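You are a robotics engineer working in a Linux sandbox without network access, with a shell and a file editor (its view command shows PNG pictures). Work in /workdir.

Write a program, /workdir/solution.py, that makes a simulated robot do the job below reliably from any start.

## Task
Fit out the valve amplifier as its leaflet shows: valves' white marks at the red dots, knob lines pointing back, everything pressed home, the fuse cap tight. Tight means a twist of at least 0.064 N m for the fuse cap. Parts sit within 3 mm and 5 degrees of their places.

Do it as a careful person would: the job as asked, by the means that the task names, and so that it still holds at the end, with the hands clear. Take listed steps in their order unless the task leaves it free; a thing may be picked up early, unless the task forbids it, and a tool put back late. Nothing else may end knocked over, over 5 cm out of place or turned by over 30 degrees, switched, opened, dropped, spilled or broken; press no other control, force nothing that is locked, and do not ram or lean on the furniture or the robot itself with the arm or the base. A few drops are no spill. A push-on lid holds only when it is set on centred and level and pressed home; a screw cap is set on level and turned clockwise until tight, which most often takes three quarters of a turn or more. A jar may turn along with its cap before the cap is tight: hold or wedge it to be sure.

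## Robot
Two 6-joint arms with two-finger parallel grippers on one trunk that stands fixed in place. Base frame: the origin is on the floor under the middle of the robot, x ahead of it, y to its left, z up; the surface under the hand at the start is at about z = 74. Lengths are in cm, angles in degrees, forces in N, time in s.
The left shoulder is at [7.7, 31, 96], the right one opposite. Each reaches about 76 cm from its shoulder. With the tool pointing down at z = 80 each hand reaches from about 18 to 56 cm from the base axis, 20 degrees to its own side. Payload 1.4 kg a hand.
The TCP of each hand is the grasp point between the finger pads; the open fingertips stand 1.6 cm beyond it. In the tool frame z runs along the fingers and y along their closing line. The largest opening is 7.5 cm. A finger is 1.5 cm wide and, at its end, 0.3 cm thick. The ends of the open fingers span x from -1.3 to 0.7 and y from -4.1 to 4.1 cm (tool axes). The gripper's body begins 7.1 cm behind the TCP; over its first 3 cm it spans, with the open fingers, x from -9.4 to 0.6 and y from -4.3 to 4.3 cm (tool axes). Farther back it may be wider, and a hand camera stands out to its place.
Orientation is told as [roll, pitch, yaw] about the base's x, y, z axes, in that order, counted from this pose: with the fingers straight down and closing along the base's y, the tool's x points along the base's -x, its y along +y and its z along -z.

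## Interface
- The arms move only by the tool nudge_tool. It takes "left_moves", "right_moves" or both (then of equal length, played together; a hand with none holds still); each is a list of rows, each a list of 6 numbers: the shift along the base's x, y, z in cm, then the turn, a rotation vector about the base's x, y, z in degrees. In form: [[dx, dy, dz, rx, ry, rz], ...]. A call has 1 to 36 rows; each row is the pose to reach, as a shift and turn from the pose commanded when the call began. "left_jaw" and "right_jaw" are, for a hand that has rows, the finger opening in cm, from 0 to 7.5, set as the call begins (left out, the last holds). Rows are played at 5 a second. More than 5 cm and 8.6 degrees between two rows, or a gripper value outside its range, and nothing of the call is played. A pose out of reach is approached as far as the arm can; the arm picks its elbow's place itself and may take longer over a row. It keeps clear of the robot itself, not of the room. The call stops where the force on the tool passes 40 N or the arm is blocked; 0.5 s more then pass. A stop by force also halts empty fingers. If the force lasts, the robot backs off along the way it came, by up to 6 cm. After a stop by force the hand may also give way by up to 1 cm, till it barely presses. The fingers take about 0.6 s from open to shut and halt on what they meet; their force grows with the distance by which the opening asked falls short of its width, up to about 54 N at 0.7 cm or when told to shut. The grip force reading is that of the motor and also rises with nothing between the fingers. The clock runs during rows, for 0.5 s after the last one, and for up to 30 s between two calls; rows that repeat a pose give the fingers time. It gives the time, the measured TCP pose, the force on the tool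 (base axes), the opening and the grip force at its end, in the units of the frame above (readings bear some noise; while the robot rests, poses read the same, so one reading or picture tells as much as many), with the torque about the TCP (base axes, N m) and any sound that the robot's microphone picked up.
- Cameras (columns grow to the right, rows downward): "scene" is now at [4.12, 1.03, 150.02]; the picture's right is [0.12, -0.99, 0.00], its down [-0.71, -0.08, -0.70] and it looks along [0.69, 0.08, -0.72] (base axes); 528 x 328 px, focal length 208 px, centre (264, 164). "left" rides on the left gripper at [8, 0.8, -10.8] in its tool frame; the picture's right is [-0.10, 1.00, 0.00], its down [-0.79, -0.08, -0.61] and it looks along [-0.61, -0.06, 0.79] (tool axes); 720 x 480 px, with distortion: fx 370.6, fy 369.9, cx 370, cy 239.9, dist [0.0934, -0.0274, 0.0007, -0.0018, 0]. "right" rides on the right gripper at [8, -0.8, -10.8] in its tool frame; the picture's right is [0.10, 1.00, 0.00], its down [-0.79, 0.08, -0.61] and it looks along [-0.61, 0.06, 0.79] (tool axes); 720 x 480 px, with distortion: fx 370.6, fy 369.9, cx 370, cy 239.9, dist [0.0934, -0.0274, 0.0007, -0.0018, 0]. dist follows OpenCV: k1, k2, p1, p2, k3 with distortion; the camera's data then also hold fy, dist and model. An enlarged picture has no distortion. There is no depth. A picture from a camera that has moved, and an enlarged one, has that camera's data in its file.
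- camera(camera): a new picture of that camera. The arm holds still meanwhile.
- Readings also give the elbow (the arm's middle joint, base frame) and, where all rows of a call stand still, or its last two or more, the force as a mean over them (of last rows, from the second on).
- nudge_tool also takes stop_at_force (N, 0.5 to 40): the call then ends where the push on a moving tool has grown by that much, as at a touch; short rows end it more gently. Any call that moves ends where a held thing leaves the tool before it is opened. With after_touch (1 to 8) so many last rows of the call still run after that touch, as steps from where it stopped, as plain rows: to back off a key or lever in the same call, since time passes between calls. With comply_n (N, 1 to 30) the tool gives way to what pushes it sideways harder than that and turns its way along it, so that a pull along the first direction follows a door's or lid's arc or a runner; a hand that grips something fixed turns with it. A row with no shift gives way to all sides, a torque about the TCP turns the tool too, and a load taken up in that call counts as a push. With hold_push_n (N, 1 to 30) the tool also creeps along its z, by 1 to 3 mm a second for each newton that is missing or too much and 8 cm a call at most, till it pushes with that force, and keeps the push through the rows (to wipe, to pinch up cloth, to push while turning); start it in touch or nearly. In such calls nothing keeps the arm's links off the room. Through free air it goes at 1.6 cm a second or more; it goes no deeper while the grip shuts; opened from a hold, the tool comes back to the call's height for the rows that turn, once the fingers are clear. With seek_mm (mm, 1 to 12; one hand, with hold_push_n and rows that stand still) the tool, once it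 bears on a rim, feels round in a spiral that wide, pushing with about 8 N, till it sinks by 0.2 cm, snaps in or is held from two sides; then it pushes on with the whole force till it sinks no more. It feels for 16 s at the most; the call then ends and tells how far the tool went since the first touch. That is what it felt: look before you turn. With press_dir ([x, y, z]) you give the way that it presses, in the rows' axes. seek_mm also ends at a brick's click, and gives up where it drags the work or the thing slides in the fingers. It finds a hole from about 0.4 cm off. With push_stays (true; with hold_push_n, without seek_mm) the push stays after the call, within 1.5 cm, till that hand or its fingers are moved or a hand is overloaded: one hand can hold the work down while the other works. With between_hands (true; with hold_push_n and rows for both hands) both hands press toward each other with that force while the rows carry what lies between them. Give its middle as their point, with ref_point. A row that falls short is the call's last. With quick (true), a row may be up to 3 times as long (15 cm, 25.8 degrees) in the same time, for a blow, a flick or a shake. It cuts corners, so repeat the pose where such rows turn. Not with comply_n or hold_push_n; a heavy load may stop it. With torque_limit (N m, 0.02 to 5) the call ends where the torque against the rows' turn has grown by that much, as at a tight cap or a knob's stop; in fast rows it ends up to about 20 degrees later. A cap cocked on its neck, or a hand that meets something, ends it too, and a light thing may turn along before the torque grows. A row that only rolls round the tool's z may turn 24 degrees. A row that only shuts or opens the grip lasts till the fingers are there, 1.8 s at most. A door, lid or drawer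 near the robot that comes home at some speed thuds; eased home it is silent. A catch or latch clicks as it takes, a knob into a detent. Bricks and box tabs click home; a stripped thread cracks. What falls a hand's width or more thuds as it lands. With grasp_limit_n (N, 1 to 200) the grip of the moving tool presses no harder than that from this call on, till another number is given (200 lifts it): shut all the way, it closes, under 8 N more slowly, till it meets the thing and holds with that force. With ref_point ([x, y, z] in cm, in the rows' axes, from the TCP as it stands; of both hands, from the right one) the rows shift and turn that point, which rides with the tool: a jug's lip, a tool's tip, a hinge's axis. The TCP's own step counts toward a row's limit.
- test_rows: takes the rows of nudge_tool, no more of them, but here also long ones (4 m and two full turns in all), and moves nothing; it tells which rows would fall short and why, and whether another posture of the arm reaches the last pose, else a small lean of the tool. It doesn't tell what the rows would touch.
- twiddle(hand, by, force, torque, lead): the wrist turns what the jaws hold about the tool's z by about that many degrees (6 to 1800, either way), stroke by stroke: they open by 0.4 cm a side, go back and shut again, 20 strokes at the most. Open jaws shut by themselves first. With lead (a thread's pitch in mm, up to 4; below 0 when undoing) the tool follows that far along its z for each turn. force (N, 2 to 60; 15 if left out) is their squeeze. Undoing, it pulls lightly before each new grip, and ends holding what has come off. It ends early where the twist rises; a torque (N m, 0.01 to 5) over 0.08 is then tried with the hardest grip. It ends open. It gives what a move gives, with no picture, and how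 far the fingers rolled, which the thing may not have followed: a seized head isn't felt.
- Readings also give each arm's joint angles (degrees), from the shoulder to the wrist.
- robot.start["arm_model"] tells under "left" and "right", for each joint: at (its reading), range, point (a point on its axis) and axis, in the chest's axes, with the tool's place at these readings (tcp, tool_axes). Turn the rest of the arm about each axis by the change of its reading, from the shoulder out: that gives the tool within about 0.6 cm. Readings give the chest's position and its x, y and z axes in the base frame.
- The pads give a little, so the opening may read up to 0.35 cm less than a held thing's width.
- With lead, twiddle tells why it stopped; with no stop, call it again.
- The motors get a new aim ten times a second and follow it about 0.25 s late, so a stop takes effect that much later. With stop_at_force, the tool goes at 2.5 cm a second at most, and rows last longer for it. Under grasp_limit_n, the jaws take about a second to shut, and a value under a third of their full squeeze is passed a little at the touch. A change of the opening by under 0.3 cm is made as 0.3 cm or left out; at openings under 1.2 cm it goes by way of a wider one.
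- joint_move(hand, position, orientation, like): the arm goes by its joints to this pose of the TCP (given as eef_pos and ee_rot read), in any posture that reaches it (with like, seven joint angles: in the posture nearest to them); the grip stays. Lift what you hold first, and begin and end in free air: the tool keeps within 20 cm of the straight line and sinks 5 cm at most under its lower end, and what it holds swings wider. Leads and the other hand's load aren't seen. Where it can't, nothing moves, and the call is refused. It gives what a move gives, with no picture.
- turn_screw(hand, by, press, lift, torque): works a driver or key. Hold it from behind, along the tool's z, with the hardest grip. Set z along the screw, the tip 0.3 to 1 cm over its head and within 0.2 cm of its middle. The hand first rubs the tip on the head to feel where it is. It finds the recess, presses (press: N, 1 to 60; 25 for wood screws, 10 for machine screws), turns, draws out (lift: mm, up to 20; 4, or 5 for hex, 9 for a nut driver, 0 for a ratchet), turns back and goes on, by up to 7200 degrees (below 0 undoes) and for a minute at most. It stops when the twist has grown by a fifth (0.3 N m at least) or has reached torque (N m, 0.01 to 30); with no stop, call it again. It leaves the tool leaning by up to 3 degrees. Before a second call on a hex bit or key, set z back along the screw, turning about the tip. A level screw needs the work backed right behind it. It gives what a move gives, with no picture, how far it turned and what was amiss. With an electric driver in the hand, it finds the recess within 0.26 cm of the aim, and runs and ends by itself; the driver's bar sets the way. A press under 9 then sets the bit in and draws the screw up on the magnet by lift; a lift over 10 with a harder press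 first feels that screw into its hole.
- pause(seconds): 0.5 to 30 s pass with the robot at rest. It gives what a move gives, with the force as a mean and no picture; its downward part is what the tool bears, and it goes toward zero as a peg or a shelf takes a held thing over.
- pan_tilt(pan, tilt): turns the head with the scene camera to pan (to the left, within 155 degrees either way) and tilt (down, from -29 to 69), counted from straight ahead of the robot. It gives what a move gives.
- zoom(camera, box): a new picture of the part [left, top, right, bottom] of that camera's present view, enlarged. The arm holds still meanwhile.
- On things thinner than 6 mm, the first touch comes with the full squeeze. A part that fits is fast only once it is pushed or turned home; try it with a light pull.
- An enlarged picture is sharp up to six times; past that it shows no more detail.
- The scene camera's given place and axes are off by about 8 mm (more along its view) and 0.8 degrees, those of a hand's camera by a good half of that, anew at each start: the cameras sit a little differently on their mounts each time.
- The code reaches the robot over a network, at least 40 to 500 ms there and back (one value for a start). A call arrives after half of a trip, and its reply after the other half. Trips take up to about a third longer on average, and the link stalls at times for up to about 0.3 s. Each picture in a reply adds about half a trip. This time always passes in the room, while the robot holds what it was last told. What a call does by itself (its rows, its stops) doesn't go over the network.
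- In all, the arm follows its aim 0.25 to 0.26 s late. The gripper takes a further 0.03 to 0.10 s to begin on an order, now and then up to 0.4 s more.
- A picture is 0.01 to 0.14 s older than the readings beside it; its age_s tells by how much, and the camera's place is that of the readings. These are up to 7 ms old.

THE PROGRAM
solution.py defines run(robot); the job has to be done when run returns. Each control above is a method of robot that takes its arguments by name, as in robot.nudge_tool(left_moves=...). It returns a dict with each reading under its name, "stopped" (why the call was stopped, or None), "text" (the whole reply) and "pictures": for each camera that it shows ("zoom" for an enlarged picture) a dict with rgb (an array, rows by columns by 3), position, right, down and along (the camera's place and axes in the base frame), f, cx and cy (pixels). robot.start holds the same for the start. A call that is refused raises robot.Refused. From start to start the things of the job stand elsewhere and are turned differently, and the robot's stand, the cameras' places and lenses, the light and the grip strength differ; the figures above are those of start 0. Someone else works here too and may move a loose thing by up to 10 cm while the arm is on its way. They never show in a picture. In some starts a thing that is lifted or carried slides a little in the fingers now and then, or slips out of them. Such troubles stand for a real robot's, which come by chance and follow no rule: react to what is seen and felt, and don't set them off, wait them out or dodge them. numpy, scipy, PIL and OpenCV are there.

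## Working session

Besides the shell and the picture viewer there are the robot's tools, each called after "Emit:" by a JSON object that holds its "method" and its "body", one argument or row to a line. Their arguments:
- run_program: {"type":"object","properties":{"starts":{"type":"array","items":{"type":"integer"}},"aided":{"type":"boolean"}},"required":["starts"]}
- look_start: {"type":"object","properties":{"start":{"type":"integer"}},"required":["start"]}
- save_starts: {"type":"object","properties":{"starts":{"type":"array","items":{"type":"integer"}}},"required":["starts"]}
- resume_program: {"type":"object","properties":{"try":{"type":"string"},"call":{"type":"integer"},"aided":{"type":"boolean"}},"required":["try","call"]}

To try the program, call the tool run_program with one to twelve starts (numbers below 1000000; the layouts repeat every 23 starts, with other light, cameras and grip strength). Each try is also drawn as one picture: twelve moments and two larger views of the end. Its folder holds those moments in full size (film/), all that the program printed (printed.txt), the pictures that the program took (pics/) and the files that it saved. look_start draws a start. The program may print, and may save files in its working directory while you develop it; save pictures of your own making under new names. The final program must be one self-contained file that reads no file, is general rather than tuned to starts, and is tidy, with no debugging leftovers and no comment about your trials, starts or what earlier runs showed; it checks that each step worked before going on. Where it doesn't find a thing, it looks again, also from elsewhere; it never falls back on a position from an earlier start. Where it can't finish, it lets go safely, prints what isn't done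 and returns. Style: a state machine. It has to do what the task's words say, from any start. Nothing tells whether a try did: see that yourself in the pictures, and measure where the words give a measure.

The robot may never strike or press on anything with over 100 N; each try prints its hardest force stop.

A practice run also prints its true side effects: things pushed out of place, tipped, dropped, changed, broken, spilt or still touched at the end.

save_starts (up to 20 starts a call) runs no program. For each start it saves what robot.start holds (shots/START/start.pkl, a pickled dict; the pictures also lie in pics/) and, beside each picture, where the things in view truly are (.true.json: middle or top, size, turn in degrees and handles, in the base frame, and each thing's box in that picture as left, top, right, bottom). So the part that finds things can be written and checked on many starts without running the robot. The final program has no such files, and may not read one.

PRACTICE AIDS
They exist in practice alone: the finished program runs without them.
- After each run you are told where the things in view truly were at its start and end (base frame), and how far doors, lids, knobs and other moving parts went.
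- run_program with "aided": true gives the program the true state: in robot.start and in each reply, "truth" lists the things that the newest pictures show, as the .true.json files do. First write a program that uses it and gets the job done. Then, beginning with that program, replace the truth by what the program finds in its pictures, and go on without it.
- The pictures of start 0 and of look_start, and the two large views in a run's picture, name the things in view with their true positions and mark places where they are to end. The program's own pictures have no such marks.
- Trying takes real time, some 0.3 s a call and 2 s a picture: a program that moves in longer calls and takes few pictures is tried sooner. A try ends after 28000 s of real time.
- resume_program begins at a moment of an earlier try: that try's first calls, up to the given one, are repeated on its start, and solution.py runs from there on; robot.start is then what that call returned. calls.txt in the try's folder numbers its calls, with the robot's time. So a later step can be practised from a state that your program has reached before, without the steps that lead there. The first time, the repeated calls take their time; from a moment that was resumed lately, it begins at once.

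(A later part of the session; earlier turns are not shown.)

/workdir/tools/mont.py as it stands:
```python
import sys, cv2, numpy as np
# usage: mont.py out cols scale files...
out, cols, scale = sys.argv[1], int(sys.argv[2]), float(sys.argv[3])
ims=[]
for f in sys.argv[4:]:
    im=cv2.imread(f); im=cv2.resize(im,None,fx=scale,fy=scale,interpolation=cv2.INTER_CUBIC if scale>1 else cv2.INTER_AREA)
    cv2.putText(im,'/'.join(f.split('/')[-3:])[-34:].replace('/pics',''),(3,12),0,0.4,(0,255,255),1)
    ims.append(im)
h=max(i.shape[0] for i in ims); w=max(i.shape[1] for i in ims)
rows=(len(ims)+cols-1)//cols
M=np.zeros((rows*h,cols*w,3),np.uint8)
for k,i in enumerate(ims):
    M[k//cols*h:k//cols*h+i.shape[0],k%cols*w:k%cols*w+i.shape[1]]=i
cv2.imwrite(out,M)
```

View /workdir/view/a.png

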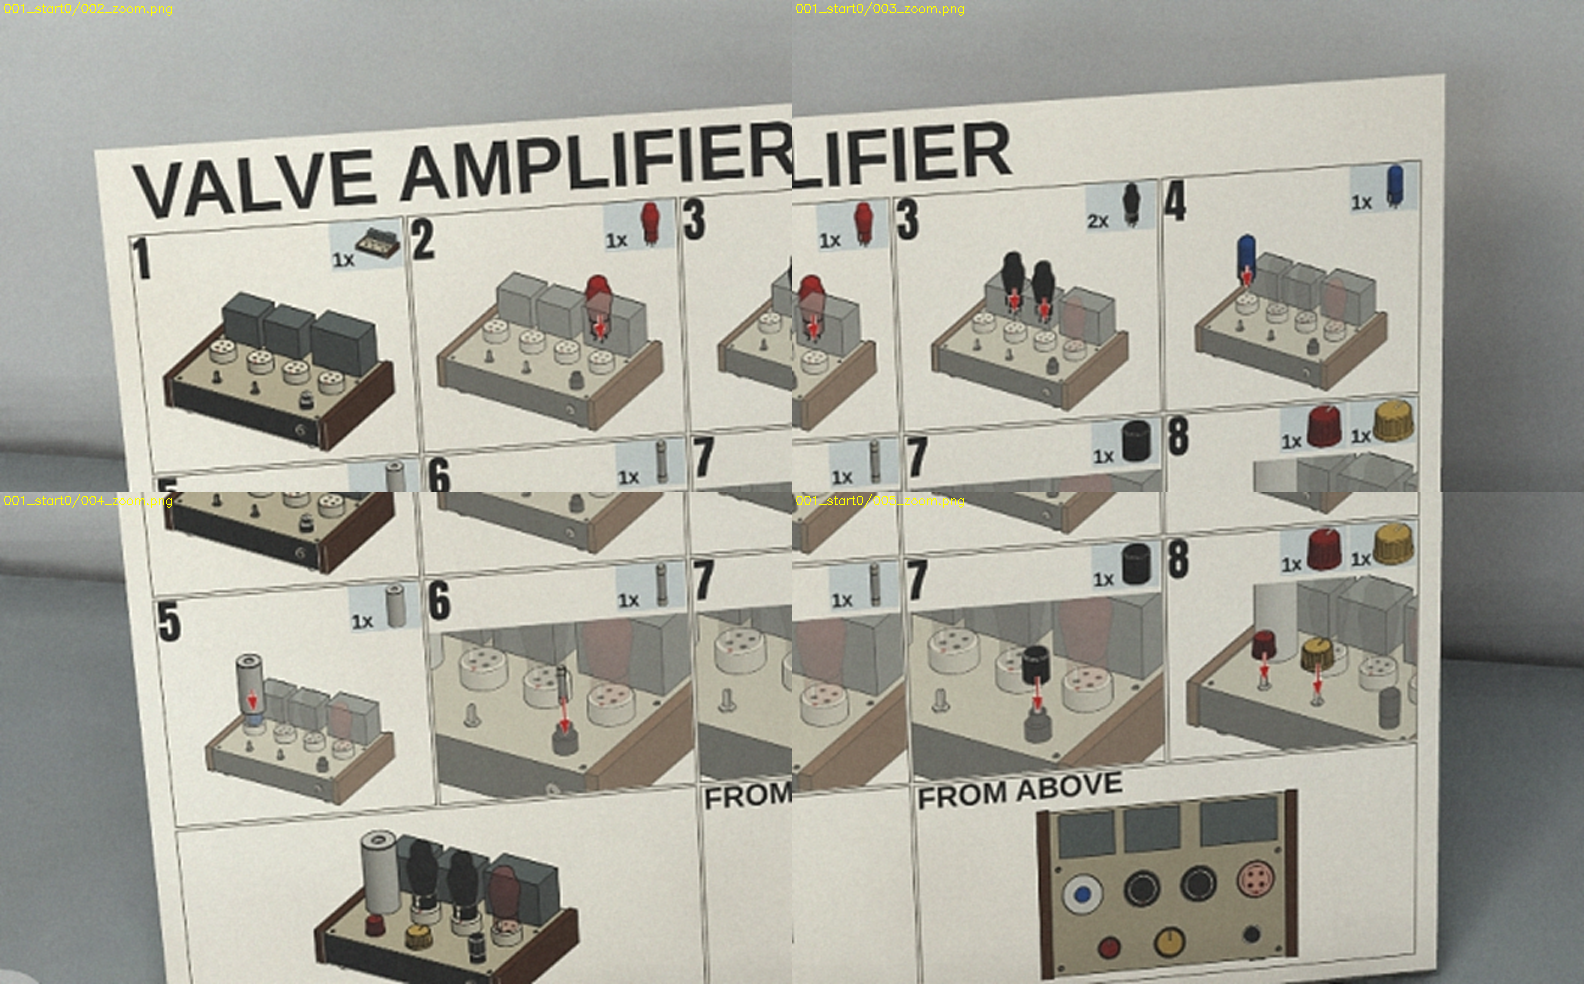

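View /workdir/view/b.png

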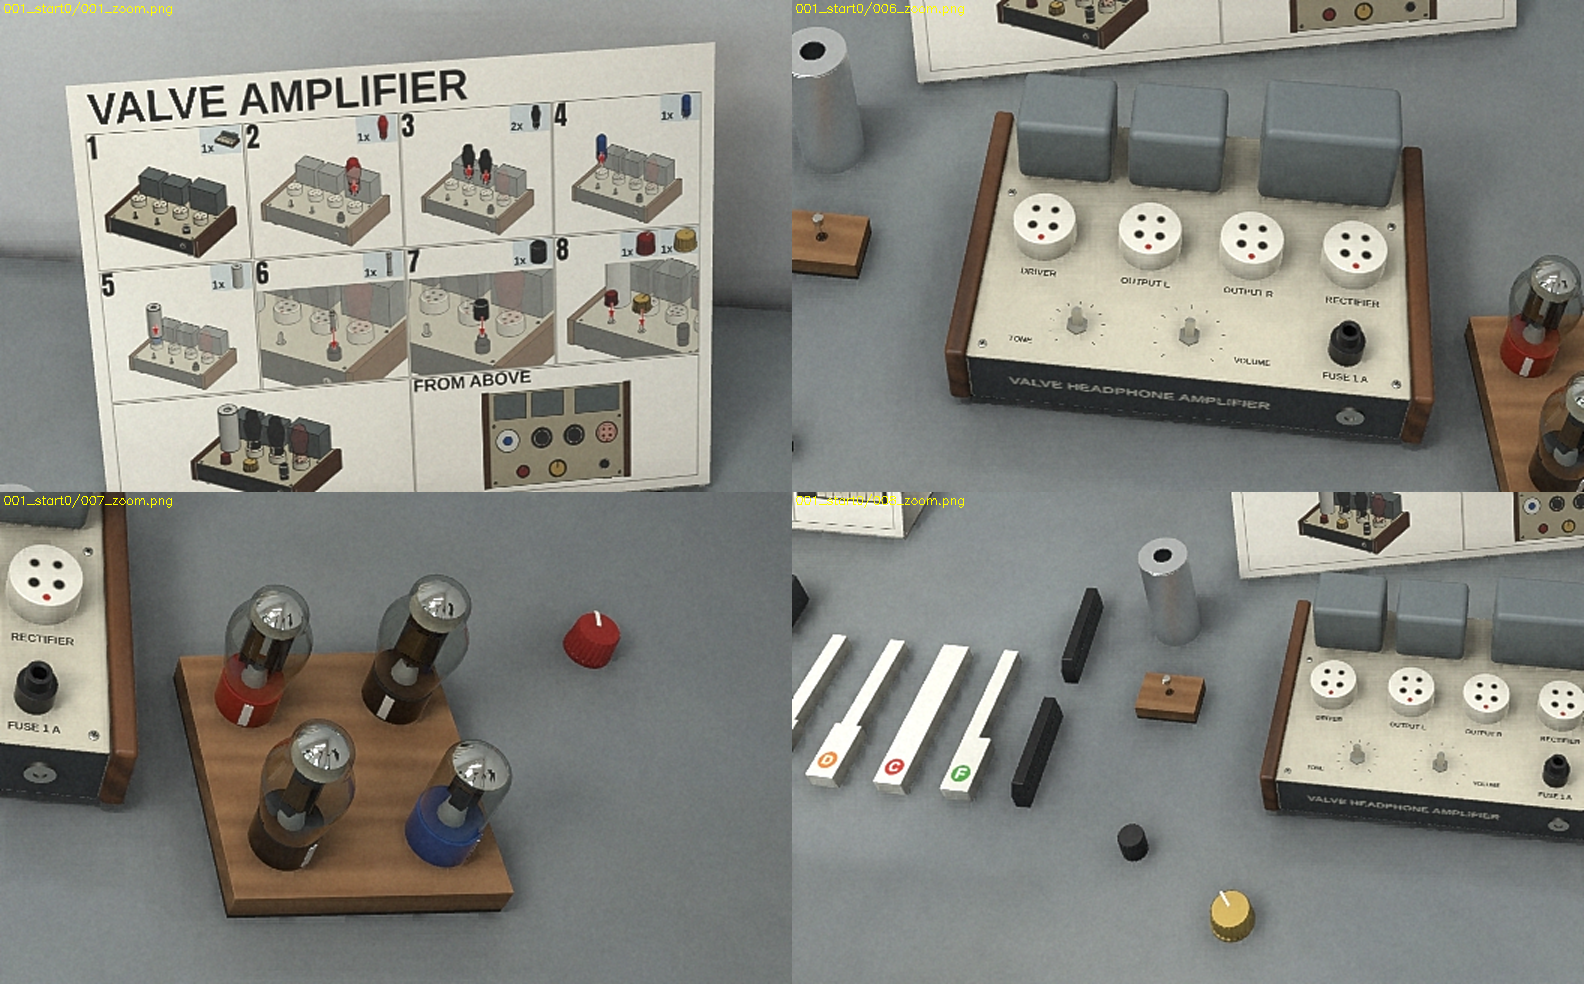

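```bash
cd /workdir; python3 tools/mont.py view/a.png 3 1.15 shots/{0..11}/pics/000_scene.png; python3 - <<'EOF'
import json,pickle
for s in range(12):
    d=json.load(open(f'shots/{s}/pics/000_scene.true.json'))
    st=pickle.load(open(f'shots/{s}/start.pkl','rb'))
    print(s, st['left_eef_pos'], st['right_eef_pos'], st['head pan, tilt'], st['chest position'], st['pictures']['scene']['position'], st['pictures']['scene']['f'], st['pictures']['left']['f'])
    for t in d['things']:
        if any(w in t['name'] for w in ['valve','fuse','knob']):
            print('   ',t['name'],t['centre'],t['size'],t['yaw'],t['foot_top_z'])
        else: print('      ', t['name'], t['centre'], end='')
    print()
EOF
```

```text
0 [27.19, 44.85, 98.84] [25.37, -47.54, 98.84] [6.7, 45.9] [0.02, -0.01, 96.0] [  4.12   1.03 150.02] 208.0 370.6
    small driver valve [44.7, -25.1, 79.0] [2.9, 2.9, 8.8] -37.0 [74.6, 83.4]
    black output valve [43.7, -18.0, 79.9] [3.8, 3.8, 10.7] -52.0 [74.6, 85.3]
    black output valve [51.8, -24.2, 79.9] [3.8, 3.8, 10.7] -122.0 [74.6, 85.3]
    red rectifier valve [50.8, -17.0, 79.6] [3.8, 3.8, 10.1] -102.0 [74.6, 84.7]
    valve shield [62.6, 26.3, 78.8] [4.0, 4.0, 9.6] -112.0 [74.0, 83.6]
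    fuse cap [41.5, 24.3, 75.1] [2.0, 2.0, 2.2] -111.0 [74.0, 76.2]
    large knob [36.9, 15.9, 74.9] [2.9, 2.9, 1.9] -51.0 [74.0, 75.9]
    small knob [57.2, -35.2, 74.9] [2.1, 2.1, 1.9] -96.0 [74.0, 75.9]
       black key [48.2, 34.0, 75.3]       white high c key [50.7, 44.4, 74.8]       white d key [50.7, 49.8, 74.8]       white f key [50.7, 39.0, 74.8]       white a key [50.7, 55.2, 74.8]       black key [60.0, 34.0, 75.3]    fuse block [54.7, 24.8, 74.8] [5.0, 3.6, 1.6] -90.0 [74.0, 75.6]
    valve block [47.8, -21.1, 75.0] [12.5, 12.5, 2.0] -82.0 [74.0, 76.0]

1 [27.72, 44.68, 99.12] [24.95, -47.93, 98.75] [14.4, 60.0] [-0.0, -0.01, 96.0] [  2.37   1.79 148.05] 200.7 370.6
    glass fuse [51.3, 20.5, 76.0] [0.6, 0.6, 3.2] -62.0 [74.4, 77.6]
    small driver valve [50.2, -24.6, 79.0] [2.9, 2.9, 8.8] -49.0 [74.6, 83.4]
    black output valve [50.8, -17.4, 79.9] [3.8, 3.8, 10.7] -64.0 [74.6, 85.3]
    black output valve [57.4, -25.1, 79.9] [3.8, 3.8, 10.7] -134.0 [74.6, 85.3]
    red rectifier valve [57.9, -17.9, 79.6] [3.8, 3.8, 10.1] -114.0 [74.6, 84.7]
    valve shield [61.9, 21.6, 78.8] [4.0, 4.0, 9.6] -117.0 [74.0, 83.6]
    fuse cap [41.7, 20.7, 75.1] [2.0, 2.0, 2.2] -99.0 [74.0, 76.2]
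    large knob [39.9, 15.9, 74.9] [2.9, 2.9, 1.9] -57.0 [74.0, 75.9]
    small knob [41.2, -31.3, 74.9] [2.1, 2.1, 1.9] -162.0 [74.0, 75.9]
       white d key [50.7, 49.8, 74.8]       white high c key [50.7, 44.4, 74.8]       black key [48.2, 34.0, 75.3]       white f key [50.7, 39.0, 74.8]       white a key [50.7, 55.2, 74.8]       black key [60.0, 34.0, 75.3]    fuse block [51.3, 20.5, 74.8] [5.0, 3.6, 1.6] -62.0 [74.0, 75.6]

2 [27.54, 44.31, 98.63] [24.55, -47.98, 101.88] [11.0, 58.5] [-0.0, 0.01, 96.02] [  2.88   1.45 147.86] 260.7 370.6
    small driver valve [46.5, -26.2, 79.0] [2.9, 2.9, 8.8] -31.0 [74.6, 83.4]
    black output valve [44.8, -19.2, 79.9] [3.8, 3.8, 10.7] -46.0 [74.6, 85.3]
    black output valve [53.5, -24.4, 79.9] [3.8, 3.8, 10.7] -116.0 [74.6, 85.3]
    red rectifier valve [51.8, -17.4, 79.6] [3.8, 3.8, 10.1] -96.0 [74.6, 84.7]
    valve shield [63.8, 21.8, 78.8] [4.0, 4.0, 9.6] -102.0 [74.0, 83.6]
    fuse cap [37.4, 20.3, 75.1] [2.0, 2.0, 2.2] -62.0 [74.0, 76.2]
    large knob [49.3, 20.7, 74.9] [2.9, 2.9, 1.9] -29.0 [74.0, 75.9]
    small knob [56.8, -34.0, 74.9] [2.1, 2.1, 1.9] -163.0 [74.0, 75.9]
       black key [48.2, 34.0, 75.3]       white f key [50.7, 39.0, 74.8]       white high c key [50.7, 44.4, 74.8]       white d key [50.7, 49.8, 74.8]       white a key [50.7, 55.2, 74.8]       black key [60.0, 34.0, 75.3]    fuse block [56.9, 21.5, 74.8] [5.0, 3.6, 1.6] -117.0 [74.0, 75.6]
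    valve block [49.1, -21.8, 75.0] [12.5, 12.5, 2.0] -76.0 [74.0, 76.0]

3 [27.23, 44.81, 101.13] [25.24, -47.67, 98.88] [-18.6, 65.2] [0.0, -0.01, 96.0] [  1.54  -2.07 147.43] 198.5 370.6
    small driver valve [45.4, -24.7, 79.0] [2.9, 2.9, 8.8] -53.0 [74.6, 83.4]
    black output valve [46.4, -17.5, 79.9] [3.8, 3.8, 10.7] -68.0 [74.6, 85.3]
    black output valve [52.6, -25.6, 79.9] [3.8, 3.8, 10.7] -138.0 [74.6, 85.3]
    red rectifier valve [53.5, -18.5, 79.6] [3.8, 3.8, 10.1] -118.0 [74.6, 84.7]
    valve shield [61.5, 25.5, 78.8] [4.0, 4.0, 9.6] -95.0 [74.0, 83.6]
    fuse cap [55.1, 27.5, 75.1] [2.0, 2.0, 2.2] -61.0 [74.0, 76.2]
    large knob [43.8, 20.9, 74.9] [2.9, 2.9, 1.9] -38.0 [74.0, 75.9]
    small knob [49.6, -35.7, 74.9] [2.1, 2.1, 1.9] -164.0 [74.0, 75.9]
       black key [48.2, 34.0, 75.3]       white high c key [50.7, 44.4, 74.8]       white f key [50.7, 39.0, 74.8]       white d key [50.7, 49.8, 74.8]       white a key [50.7, 55.2, 74.8]    valve block [49.5, -21.6, 75.0] [12.5, 12.5, 2.0] -98.0 [74.0, 76.0]
       black key [60.0, 34.0, 75.3]    fuse block [54.0, 21.7, 74.8] [5.0, 3.6, 1.6] -86.0 [74.0, 75.6]

4 [26.93, 45.0, 98.84] [25.47, -47.29, 98.87] [-4.0, 57.4] [0.0, 0.0, 96.01] [  2.9   -0.52 148.38] 222.9 370.6
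    small driver valve [52.9, -26.5, 79.0] [2.9, 2.9, 8.8] -36.0 [74.6, 83.4]
    black output valve [51.8, -19.4, 79.9] [3.8, 3.8, 10.7] -51.0 [74.6, 85.3]
    black output valve [60.0, -25.4, 79.9] [3.8, 3.8, 10.7] -121.0 [74.6, 85.3]
    red rectifier valve [58.9, -18.3, 79.6] [3.8, 3.8, 10.1] -101.0 [74.6, 84.7]
    valve shield [62.4, 21.6, 78.8] [4.0, 4.0, 9.6] -106.0 [74.0, 83.6]
    fuse cap [35.5, 20.9, 75.1] [2.0, 2.0, 2.2] -111.0 [74.0, 76.2]
    large knob [41.4, 12.5, 74.9] [2.9, 2.9, 1.9] -23.0 [74.0, 75.9]
    small knob [42.7, -26.0, 74.9] [2.1, 2.1, 1.9] -137.0 [74.0, 75.9]
       black key [48.2, 34.0, 75.3]       white high c key [50.7, 44.4, 74.8]       white f key [50.7, 39.0, 74.8]       white d key [50.7, 49.8, 74.8]       white a key [50.7, 55.2, 74.8]    fuse block [55.3, 26.6, 74.8] [5.0, 3.6, 1.6] -67.0 [74.0, 75.6]
       black key [60.0, 34.0, 75.3]
5 [27.07, 44.86, 98.83] [25.44, -47.87, 98.92] [-0.5, 56.6] [-0.02, -0.01, 96.01] [ 3.0200e+00 -6.0000e-02  1.4849e+02] 204.0 370.6
    small driver valve [47.3, -26.0, 79.0] [2.9, 2.9, 8.8] -49.0 [74.6, 83.4]
    black output valve [47.8, -18.8, 79.9] [3.8, 3.8, 10.7] -64.0 [74.6, 85.3]
    black output valve [54.5, -26.5, 79.9] [3.8, 3.8, 10.7] -134.0 [74.6, 85.3]
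    red rectifier valve [55.0, -19.3, 79.6] [3.8, 3.8, 10.1] -114.0 [74.6, 84.7]
    valve shield [68.3, 20.1, 78.8] [4.0, 4.0, 9.6] -76.0 [74.0, 83.6]
    large knob [36.3, 10.3, 74.9] [2.9, 2.9, 1.9] -39.0 [74.0, 75.9]
    small knob [57.4, -34.3, 74.9] [2.1, 2.1, 1.9] -157.0 [74.0, 75.9]
       black key [48.2, 34.0, 75.3]       white high c key [50.7, 44.4, 74.8]       white f key [50.7, 39.0, 74.8]       white d key [50.7, 49.8, 74.8]       white a key [50.7, 55.2, 74.8]       black key [60.0, 34.0, 75.3]    fuse block [53.6, 21.3, 74.8] [5.0, 3.6, 1.6] -94.0 [74.0, 75.6]
    valve block [51.2, -22.7, 75.0] [12.5, 12.5, 2.0] -94.0 [74.0, 76.0]

6 [27.16, 44.62, 98.89] [25.27, -47.6, 98.91] [11.7, 66.9] [0.03, -0.01, 96.0] [  1.51   1.27 147.23] 210.0 370.6
    small driver valve [48.1, -26.2, 79.0] [2.9, 2.9, 8.8] -46.0 [74.6, 83.4]
    black output valve [48.2, -19.0, 79.9] [3.8, 3.8, 10.7] -61.0 [74.6, 85.3]
    black output valve [55.3, -26.3, 79.9] [3.8, 3.8, 10.7] -131.0 [74.6, 85.3]
    red rectifier valve [55.4, -19.1, 79.6] [3.8, 3.8, 10.1] -111.0 [74.6, 84.7]
    valve shield [63.0, 22.0, 78.8] [4.0, 4.0, 9.6] -56.0 [74.0, 83.6]
    fuse cap [43.0, 20.0, 75.1] [2.0, 2.0, 2.2] -118.0 [74.0, 76.2]
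    large knob [36.0, 17.2, 74.9] [2.9, 2.9, 1.9] -48.0 [74.0, 75.9]
    small knob [36.0, -23.1, 74.9] [2.1, 2.1, 1.9] -107.0 [74.0, 75.9]
       black key [48.2, 34.0, 75.3]       white f key [50.7, 39.0, 74.8]       white high c key [50.7, 44.4, 74.8]       white d key [50.7, 49.8, 74.8]       white a key [50.7, 55.2, 74.8]       black key [60.0, 34.0, 75.3]    fuse block [52.0, 20.1, 74.8] [5.0, 3.6, 1.6] -88.0 [74.0, 75.6]
    valve block [51.7, -22.6, 75.0] [12.5, 12.5, 2.0] -91.0 [74.0, 76.0]

7 [27.33, 45.22, 98.95] [25.32, -47.47, 100.9] [8.9, 55.1] [-0.0, 0.02, 96.0] [  3.1    1.21 148.7 ] 258.2 370.6
    glass fuse [54.8, 21.0, 76.0] [0.6, 0.6, 3.2] -92.0 [74.4, 77.6]
    small driver valve [49.7, -24.4, 79.0] [2.9, 2.9, 8.8] -33.0 [74.6, 83.4]
    black output valve [48.2, -17.4, 79.9] [3.8, 3.8, 10.7] -48.0 [74.6, 85.3]
    black output valve [56.7, -22.9, 79.9] [3.8, 3.8, 10.7] -118.0 [74.6, 85.3]
    red rectifier valve [55.3, -15.9, 79.6] [3.8, 3.8, 10.1] -98.0 [74.6, 84.7]
    valve shield [62.3, 22.7, 78.8] [4.0, 4.0, 9.6] -126.0 [74.0, 83.6]
    fuse cap [48.4, 21.3, 75.1] [2.0, 2.0, 2.2] -113.0 [74.0, 76.2]
    large knob [42.6, 21.0, 74.9] [2.9, 2.9, 1.9] -16.0 [74.0, 75.9]
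    small knob [38.4, -28.9, 74.9] [2.1, 2.1, 1.9] -125.0 [74.0, 75.9]
       white d key [50.7, 49.8, 74.8]       white high c key [50.7, 44.4, 74.8]       black key [48.2, 34.0, 75.3]       white f key [50.7, 39.0, 74.8]       white a key [50.7, 55.2, 74.8]       black key [60.0, 34.0, 75.3]    fuse block [54.8, 21.0, 74.8] [5.0, 3.6, 1.6] -92.0 [74.0, 75.6]

8 [29.98, 14.43, 102.23] [25.66, -47.24, 98.86] [-11.9, 61.5] [0.01, 0.01, 95.99] [  2.24  -1.44 147.86] 248.4 370.6
    glass fuse [57.7, 24.7, 76.0] [0.6, 0.6, 3.2] -91.0 [74.4, 77.6]
    small driver valve [39.4, -22.9, 79.0] [2.9, 2.9, 8.8] -64.0 [74.6, 83.4]
    black output valve [41.8, -16.1, 79.9] [3.8, 3.8, 10.7] -79.0 [74.6, 85.3]
    black output valve [46.2, -25.3, 79.9] [3.8, 3.8, 10.7] -149.0 [74.6, 85.3]
    red rectifier valve [48.6, -18.5, 79.6] [3.8, 3.8, 10.1] -129.0 [74.6, 84.7]
    valve shield [63.6, 20.5, 78.8] [4.0, 4.0, 9.6] -89.0 [74.0, 83.6]
    fuse cap [40.5, 25.4, 75.1] [2.0, 2.0, 2.2] -64.0 [74.0, 76.2]
    large knob [41.4, 18.9, 74.9] [2.9, 2.9, 1.9] -8.0 [74.0, 75.9]
    small knob [58.8, -29.7, 74.9] [2.1, 2.1, 1.9] -92.0 [74.0, 75.9]
    valve amplifier [54.0, 2.0, 79.7] [26.4, 17.4, 11.4] -90.0 [74.0, 85.4]
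       black key [48.2, 34.0, 75.3]    fuse block [57.7, 24.7, 74.8] [5.0, 3.6, 1.6] -91.0 [74.0, 75.6]
    valve block [44.0, -20.7, 75.0] [12.5, 12.5, 2.0] -109.0 [74.0, 76.0]
       white f key [50.7, 39.0, 74.8]       black key [60.0, 34.0, 75.3]
9 [26.98, 45.55, 98.85] [25.53, -47.11, 98.78] [-7.0, 50.7] [-0.02, 0.01, 96.01] [  3.64  -1.01 149.31] 264.0 370.6
    small driver valve [46.1, -26.6, 79.0] [2.9, 2.9, 8.8] -44.0 [74.6, 83.4]
    black output valve [45.9, -19.4, 79.9] [3.8, 3.8, 10.7] -59.0 [74.6, 85.3]
    black output valve [53.3, -26.4, 79.9] [3.8, 3.8, 10.7] -129.0 [74.6, 85.3]
    red rectifier valve [53.1, -19.2, 79.6] [3.8, 3.8, 10.1] -109.0 [74.6, 84.7]
    valve shield [64.9, 24.3, 78.8] [4.0, 4.0, 9.6] -70.0 [74.0, 83.6]
    fuse cap [46.0, 27.8, 75.1] [2.0, 2.0, 2.2] -72.0 [74.0, 76.2]
    large knob [44.6, 21.4, 74.9] [2.9, 2.9, 1.9] -56.0 [74.0, 75.9]
    small knob [38.9, -28.9, 74.9] [2.1, 2.1, 1.9] -154.0 [74.0, 75.9]
       white d key [50.7, 49.8, 74.8]       white high c key [50.7, 44.4, 74.8]       black key [48.2, 34.0, 75.3]       white f key [50.7, 39.0, 74.8]       white a key [50.7, 55.2, 74.8]    valve block [49.6, -22.9, 75.0] [12.5, 12.5, 2.0] -89.0 [74.0, 76.0]
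       black key [60.0, 34.0, 75.3]    fuse block [58.4, 25.4, 74.8] [5.0, 3.6, 1.6] -97.0 [74.0, 75.6]

10 [28.91, 31.7, 99.0] [30.86, -30.15, 88.52] [54.7, 63.9] [-0.01, -0.02, 95.98] [ -0.75   5.45 147.58] 209.9 370.6
    small driver valve [61.1, 22.0, 79.0] [2.9, 2.9, 8.8] -11.0 [74.6, 83.4]
    black output valve [57.0, 28.0, 79.9] [3.8, 3.8, 10.7] -26.0 [74.6, 85.3]
    black output valve [67.0, 26.1, 79.9] [3.8, 3.8, 10.7] -96.0 [74.6, 85.3]
    red rectifier valve [63.0, 32.0, 79.6] [3.8, 3.8, 10.1] -76.0 [74.6, 84.7]
    valve shield [33.9, 60.6, 78.8] [4.0, 4.0, 9.6] -31.0 [74.0, 83.6]
    small knob [46.2, 9.8, 74.9] [2.1, 2.1, 1.9] -61.0 [74.0, 75.9]
    valve amplifier [36.8, 39.6, 79.7] [26.4, 17.4, 11.4] -45.0 [74.0, 85.4]
    fuse block [28.0, 55.9, 74.8] [5.0, 3.6, 1.6] -26.0 [74.0, 75.6]
       black key [10.0, 58.1, 75.3]    valve block [62.0, 27.0, 75.0] [12.5, 12.5, 2.0] -56.0 [74.0, 76.0]
       amplifier leaflet [62.6, 54.4, 87.3]       white f key [8.3, 63.4, 74.8]
11 [30.58, 30.24, 102.71] [27.97, -36.02, 102.66] [-58.5, 64.9] [-0.0, 0.01, 96.0] [ -1.19  -5.56 147.46] 198.6 370.6
    glass fuse [52.3, -23.9, 76.0] [0.6, 0.6, 3.2] -112.0 [74.4, 77.6]
    black output valve [19.8, -43.6, 79.9] [3.8, 3.8, 10.7] -111.0 [74.6, 85.3]
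    red rectifier valve [24.4, -49.2, 79.6] [3.8, 3.8, 10.1] -161.0 [74.6, 84.7]
    valve shield [61.6, -30.3, 78.8] [4.0, 4.0, 9.6] -126.0 [74.0, 83.6]
    fuse cap [51.9, -15.2, 75.1] [2.0, 2.0, 2.2] -129.0 [74.0, 76.2]
    large knob [41.4, -13.2, 74.9] [2.9, 2.9, 1.9] -59.0 [74.0, 75.9]
    small knob [28.4, -55.1, 74.9] [2.1, 2.1, 1.9] 172.0 [74.0, 75.9]
    valve amplifier [39.6, -36.8, 79.7] [26.4, 17.4, 11.4] -135.0 [74.0, 85.4]
    valve block [19.3, -48.7, 75.0] [12.5, 12.5, 2.0] -141.0 [74.0, 76.0]
    fuse block [52.3, -23.9, 74.8] [5.0, 3.6, 1.6] -112.0 [74.0, 75.6]
       amplifier leaflet [48.7, -63.6, 87.3]
```

View /workdir/view/a.png

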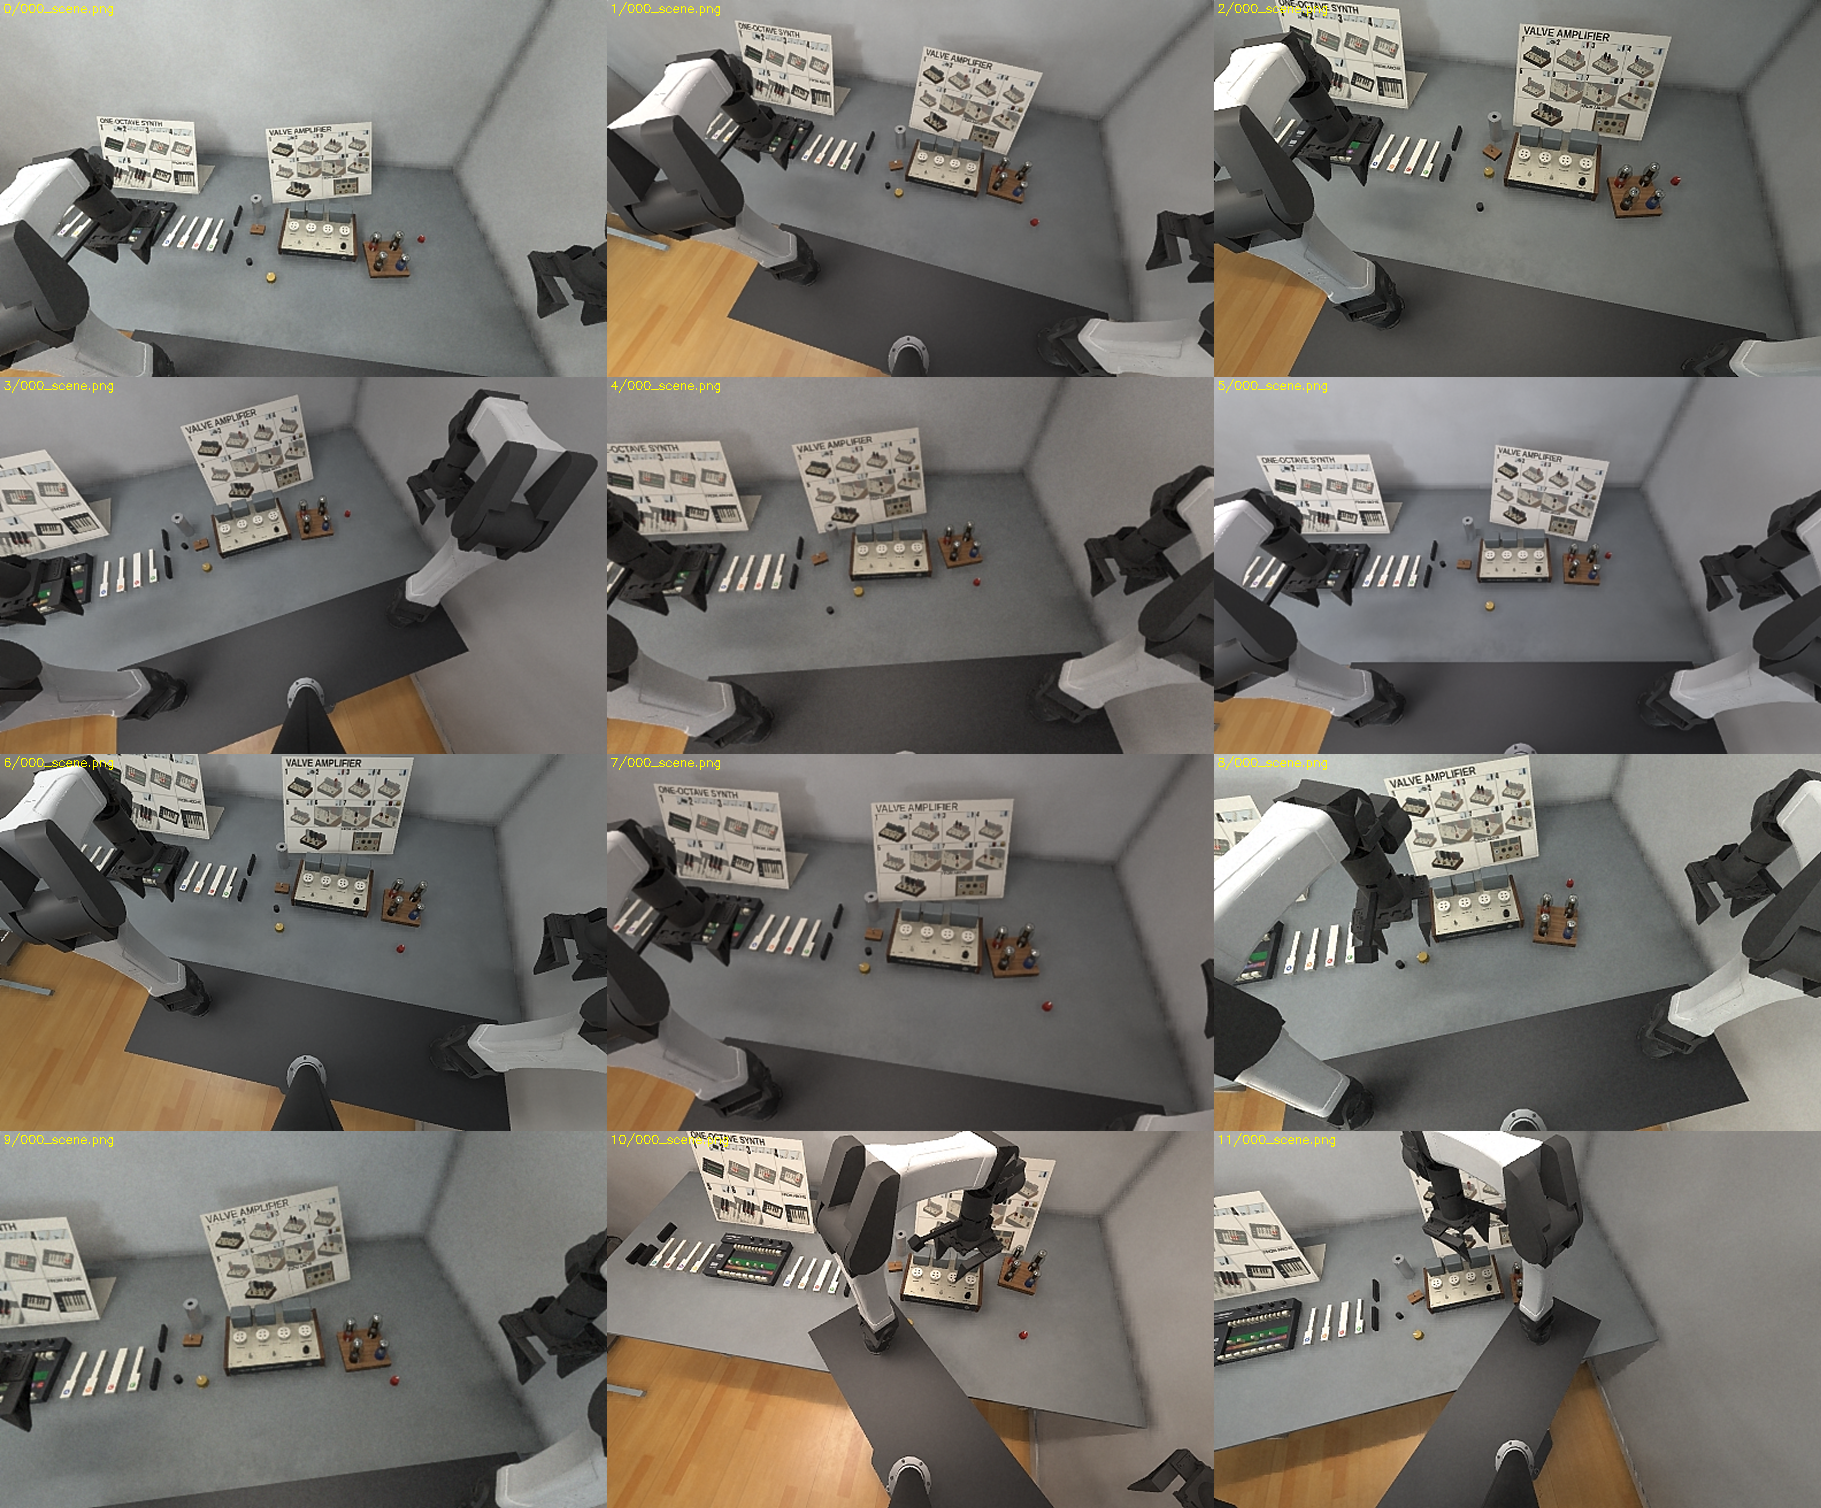

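Emit:
{"method": "save_starts", "body": {
  "starts": [12,13,14,15,16,17,18,19,20,21,22,23,33,34]
}}

```text
shots/12: start.pkl, pics/000_scene.true.json, pics/000_right.true.json, pics/000_left.true.json
shots/13: start.pkl, pics/000_scene.true.json, pics/000_right.true.json, pics/000_left.true.json
shots/14: start.pkl, pics/000_scene.true.json, pics/000_right.true.json, pics/000_left.true.json
shots/15: start.pkl, pics/000_scene.true.json, pics/000_right.true.json, pics/000_left.true.json
shots/16: start.pkl, pics/000_scene.true.json, pics/000_right.true.json, pics/000_left.true.json
shots/17: start.pkl, pics/000_scene.true.json, pics/000_right.true.json, pics/000_left.true.json
shots/18: start.pkl, pics/000_scene.true.json, pics/000_right.true.json, pics/000_left.true.json
shots/19: start.pkl, pics/000_scene.true.json, pics/000_right.true.json, pics/000_left.true.json
shots/20: start.pkl, pics/000_scene.true.json, pics/000_right.true.json, pics/000_left.true.json
shots/21: start.pkl, pics/000_scene.true.json, pics/000_right.true.json, pics/000_left.true.json
shots/22: start.pkl, pics/000_scene.true.json, pics/000_right.true.json, pics/000_left.true.json
shots/23: start.pkl, pics/000_scene.true.json, pics/000_right.true.json, pics/000_left.true.json
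shots/33: start.pkl, pics/000_scene.true.json, pics/000_right.true.json, pics/000_left.true.json
shots/34: start.pkl, pics/000_scene.true.json, pics/000_right.true.json, pics/000_left.true.json
```

```bash
cd /workdir; python3 tools/mont.py view/a.png 3 1.15 shots/{12..23}/pics/000_scene.png; python3 - <<'EOF'
import json,pickle,glob
for s in list(range(24))+[33,34]:
    st=pickle.load(open(f'shots/{s}/start.pkl','rb'))
    T={}
    for f in glob.glob(f'shots/{s}/pics/*.true.json'):
        for t in json.load(open(f))['things']:
            if any(w in t['name'] for w in ['valve','fuse','knob','amp']):
                T[t['name']]=t
    print(s,'L', [round(x) for x in st['left_eef_pos']],[round(x) for x in st['left_ee_rot']],'R', [round(x) for x in st['right_eef_pos']],[round(x) for x in st['right_ee_rot']], st['head pan, tilt'], st['pictures']['scene']['f'], st['pictures']['left']['f'])
    print('    ', '; '.join(f"{k.replace('valve ','').replace(' valve','')[:11]} {t['centre'][0]:.0f},{t['centre'][1]:.0f},{t['yaw']:.0f}" for k,t in sorted(T.items()) if k in ('valve amplifier','valve block','valve shield','fuse cap','fuse block','large knob','small knob','amplifier leaflet')), set(t['foot_top_z'][0] for t in T.values()))
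EOF
```

```text
0 L [27, 45, 99] [1, 0, 0] R [25, -48, 99] [0, 0, 0] [6.7, 45.9] 208.0 370.6
     fuse block 55,25,-90; fuse cap 42,24,-111; large knob 37,16,-51; small knob 57,-35,-96; block 48,-21,-82; shield 63,26,-112 {74.6, 74.0}
1 L [28, 45, 99] [0, 0, 0] R [25, -48, 99] [-1, 0, 0] [14.4, 60.0] 200.7 370.6
     fuse block 51,20,-62; fuse cap 42,21,-99; large knob 40,16,-57; small knob 41,-31,-162; shield 62,22,-117 {74.4, 74.0, 74.6}
2 L [28, 44, 99] [0, 0, 0] R [25, -48, 102] [-1, 0, 0] [11.0, 58.5] 260.7 370.6
     fuse block 57,22,-117; fuse cap 37,20,-62; large knob 49,21,-29; small knob 57,-34,-163; block 49,-22,-76; shield 64,22,-102 {74.6, 74.0}
3 L [27, 45, 101] [1, 0, 0] R [25, -48, 99] [0, 0, 0] [-18.6, 65.2] 198.5 370.6
     fuse block 54,22,-86; fuse cap 55,28,-61; large knob 44,21,-38; small knob 50,-36,-164; block 50,-22,-98; shield 62,26,-95 {74.6, 74.0}
4 L [27, 45, 99] [0, 0, 0] R [25, -47, 99] [-1, 0, 0] [-4.0, 57.4] 222.9 370.6
     fuse block 55,27,-67; fuse cap 36,21,-111; large knob 41,12,-23; small knob 43,-26,-137; shield 62,22,-106 {74.6, 74.0}
5 L [27, 45, 99] [1, 0, 0] R [25, -48, 99] [0, 0, 0] [-0.5, 56.6] 204.0 370.6
     fuse block 54,21,-94; large knob 36,10,-39; small knob 57,-34,-157; block 51,-23,-94; shield 68,20,-76 {74.6, 74.0}
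6 L [27, 45, 99] [0, 0, 0] R [25, -48, 99] [0, 0, 0] [11.7, 66.9] 210.0 370.6
     fuse block 52,20,-88; fuse cap 43,20,-118; large knob 36,17,-48; small knob 36,-23,-107; block 52,-23,-91; shield 63,22,-56 {74.6, 74.0}
7 L [27, 45, 99] [1, 0, 0] R [25, -47, 101] [0, 0, 0] [8.9, 55.1] 258.2 370.6
     fuse block 55,21,-92; fuse cap 48,21,-113; large knob 43,21,-16; small knob 38,-29,-125; shield 62,23,-126 {74.4, 74.0, 74.6}
8 L [30, 14, 102] [0, 0, 0] R [26, -47, 99] [-1, 0, 0] [-11.9, 61.5] 248.4 370.6
     fuse block 58,25,-91; fuse cap 40,25,-64; large knob 41,19,-8; small knob 59,-30,-92; amplifier 54,2,-90; block 44,-21,-109; shield 64,20,-89 {74.4, 74.0, 74.6}
9 L [27, 46, 99] [1, 0, 0] R [26, -47, 99] [-1, 0, 0] [-7.0, 50.7] 264.0 370.6
     fuse block 58,25,-97; fuse cap 46,28,-72; large knob 45,21,-56; small knob 39,-29,-154; block 50,-23,-89; shield 65,24,-70 {74.6, 74.0}
10 L [29, 32, 99] [0, 0, -1] R [31, -30, 89] [0, -1, 0] [54.7, 63.9] 209.9 370.6
     amplifier l 63,54,-44; fuse block 28,56,-26; small knob 46,10,-61; amplifier 37,40,-45; block 62,27,-56; shield 34,61,-31 {74.6, 74.0}
11 L [31, 30, 103] [0, 0, 0] R [28, -36, 103] [0, 0, 0] [-58.5, 64.9] 198.6 370.6
     amplifier l 49,-64,-136; fuse block 52,-24,-112; fuse cap 52,-15,-129; large knob 41,-13,-59; small knob 28,-55,172; amplifier 40,-37,-135; block 19,-49,-141; shield 62,-30,-126 {74.4, 74.0, 74.6}
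12 L [28, 44, 99] [1, 0, 0] R [25, -48, 99] [-1, 0, 0] [-10.8, 63.0] 230.9 370.6
     fuse block 49,20,-84; fuse cap 44,23,-128; large knob 42,15,-12; small knob 44,-34,-96; block 48,-22,-100; shield 63,20,-94 {74.4, 74.0, 74.6}
13 L [32, 37, 99] [0, 0, -1] R [31, -30, 88] [0, 0, 0] [33.2, 57.0] 223.0 370.6
     amplifier l 54,59,-46; fuse block 26,54,-33; small knob 45,13,-79; amplifier 37,40,-45; block 58,27,-45 {74.6, 74.0}
14 L [30, 30, 99] [0, 1, 0] R [16, -54, 99] [-1, 0, 0] [-38.4, 47.8] 242.9 370.6
     fuse cap 45,-11,-166; large knob 35,-19,-67; amplifier 40,-37,-135; block 21,-51,-138; shield 58,-29,-156 {74.6, 74.0}
15 L [27, 46, 99] [1, 0, 0] R [26, -47, 99] [0, 0, 0] [-3.0, 63.5] 197.3 370.6
     large knob 46,20,-63; small knob 54,-33,-162; block 45,-20,-94; shield 67,25,-94 {74.6, 74.0}
16 L [27, 45, 99] [1, 0, 0] R [25, -48, 99] [-1, 0, 0] [-8.1, 48.8] 229.4 370.6
     fuse block 53,22,-89; fuse cap 43,30,-108; large knob 37,13,-23; small knob 51,-38,-120; shield 61,23,-72 {74.4, 74.0, 74.6}
17 L [27, 46, 99] [1, 0, 0] R [26, -47, 102] [-1, 0, 0] [-4.4, 62.1] 215.5 370.6
     fuse block 53,25,-81; fuse cap 41,16,-72; large knob 35,12,-14; small knob 36,-20,-159; shield 69,21,-89 {74.6, 74.0}
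18 L [28, 32, 99] [0, 0, 0] R [27, 1, 99] [0, 0, 0] [41.6, 57.4] 230.2 370.6
     amplifier l 65,52,-53; fuse block 19,57,-77; fuse cap 27,53,-44; large knob 20,38,6; small knob 46,13,-64; amplifier 37,40,-45; block 60,24,-74; shield 38,63,-20 {74.6, 74.0}
19 L [26, 10, 103] [0, 0, 0] R [25, -47, 102] [-1, 0, 0] [-12.4, 59.3] 207.6 370.6
     fuse cap 52,29,-105; large knob 36,13,-73; small knob 36,-33,-95; amplifier 54,2,-90; block 49,-21,-110; shield 67,17,-87 {74.6, 74.0}
20 L [28, 45, 99] [1, 0, 0] R [25, -47, 103] [-1, 0, 0] [4.8, 50.1] 206.9 370.6
     fuse block 56,26,-58; fuse cap 42,21,-76; large knob 47,21,-78; small knob 42,-33,-85; block 43,-21,-87; shield 66,25,-76 {74.6, 74.0}
21 L [27, 0, 99] [0, 0, 0] R [27, -29, 103] [0, 0, 0] [-50.5, 57.0] 256.3 370.6
     fuse cap 37,-15,-165; large knob 44,-15,-117; amplifier 40,-37,-135; block 32,-62,-119; shield 61,-37,-131 {74.4, 74.0, 74.6}
22 L [26, 8, 99] [0, 0, 0] R [25, -48, 102] [0, 0, 0] [-5.6, 58.2] 224.7 370.6
     fuse block 43,23,-112; fuse cap 53,18,-94; large knob 36,14,-70; small knob 62,-29,-155; amplifier 54,2,-90; block 48,-20,-95 {74.4, 74.0, 74.6}
23 L [27, 45, 99] [0, 0, 0] R [25, -48, 101] [0, 0, 0] [7.7, 60.8] 268.0 370.6
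     fuse block 55,25,-90; fuse cap 42,24,-111; large knob 37,16,-51; small knob 57,-35,-96; block 48,-21,-82; shield 63,26,-112 {74.6, 74.0}
33 L [25, 35, 99] [0, 0, 0] R [31, -30, 89] [0, -1, 0] [29.7, 48.6] 213.5 370.6
     amplifier l 63,54,-44; fuse block 28,56,-26; large knob 19,34,-5; small knob 46,10,-61; amplifier 37,40,-45; block 62,27,-56; shield 34,61,-31 {74.4, 74.0, 74.6}
34 L [27, -2, 99] [-1, 0, 0] R [26, -38, 99] [0, 0, 0] [-61.2, 49.1] 220.2 370.6
     amplifier l 49,-64,-136; fuse block 52,-24,-112; fuse cap 52,-15,-129; large knob 41,-13,-59; small knob 28,-55,172; amplifier 40,-37,-135; block 19,-49,-141; shield 62,-30,-126 {74.4, 74.0, 74.6}
```

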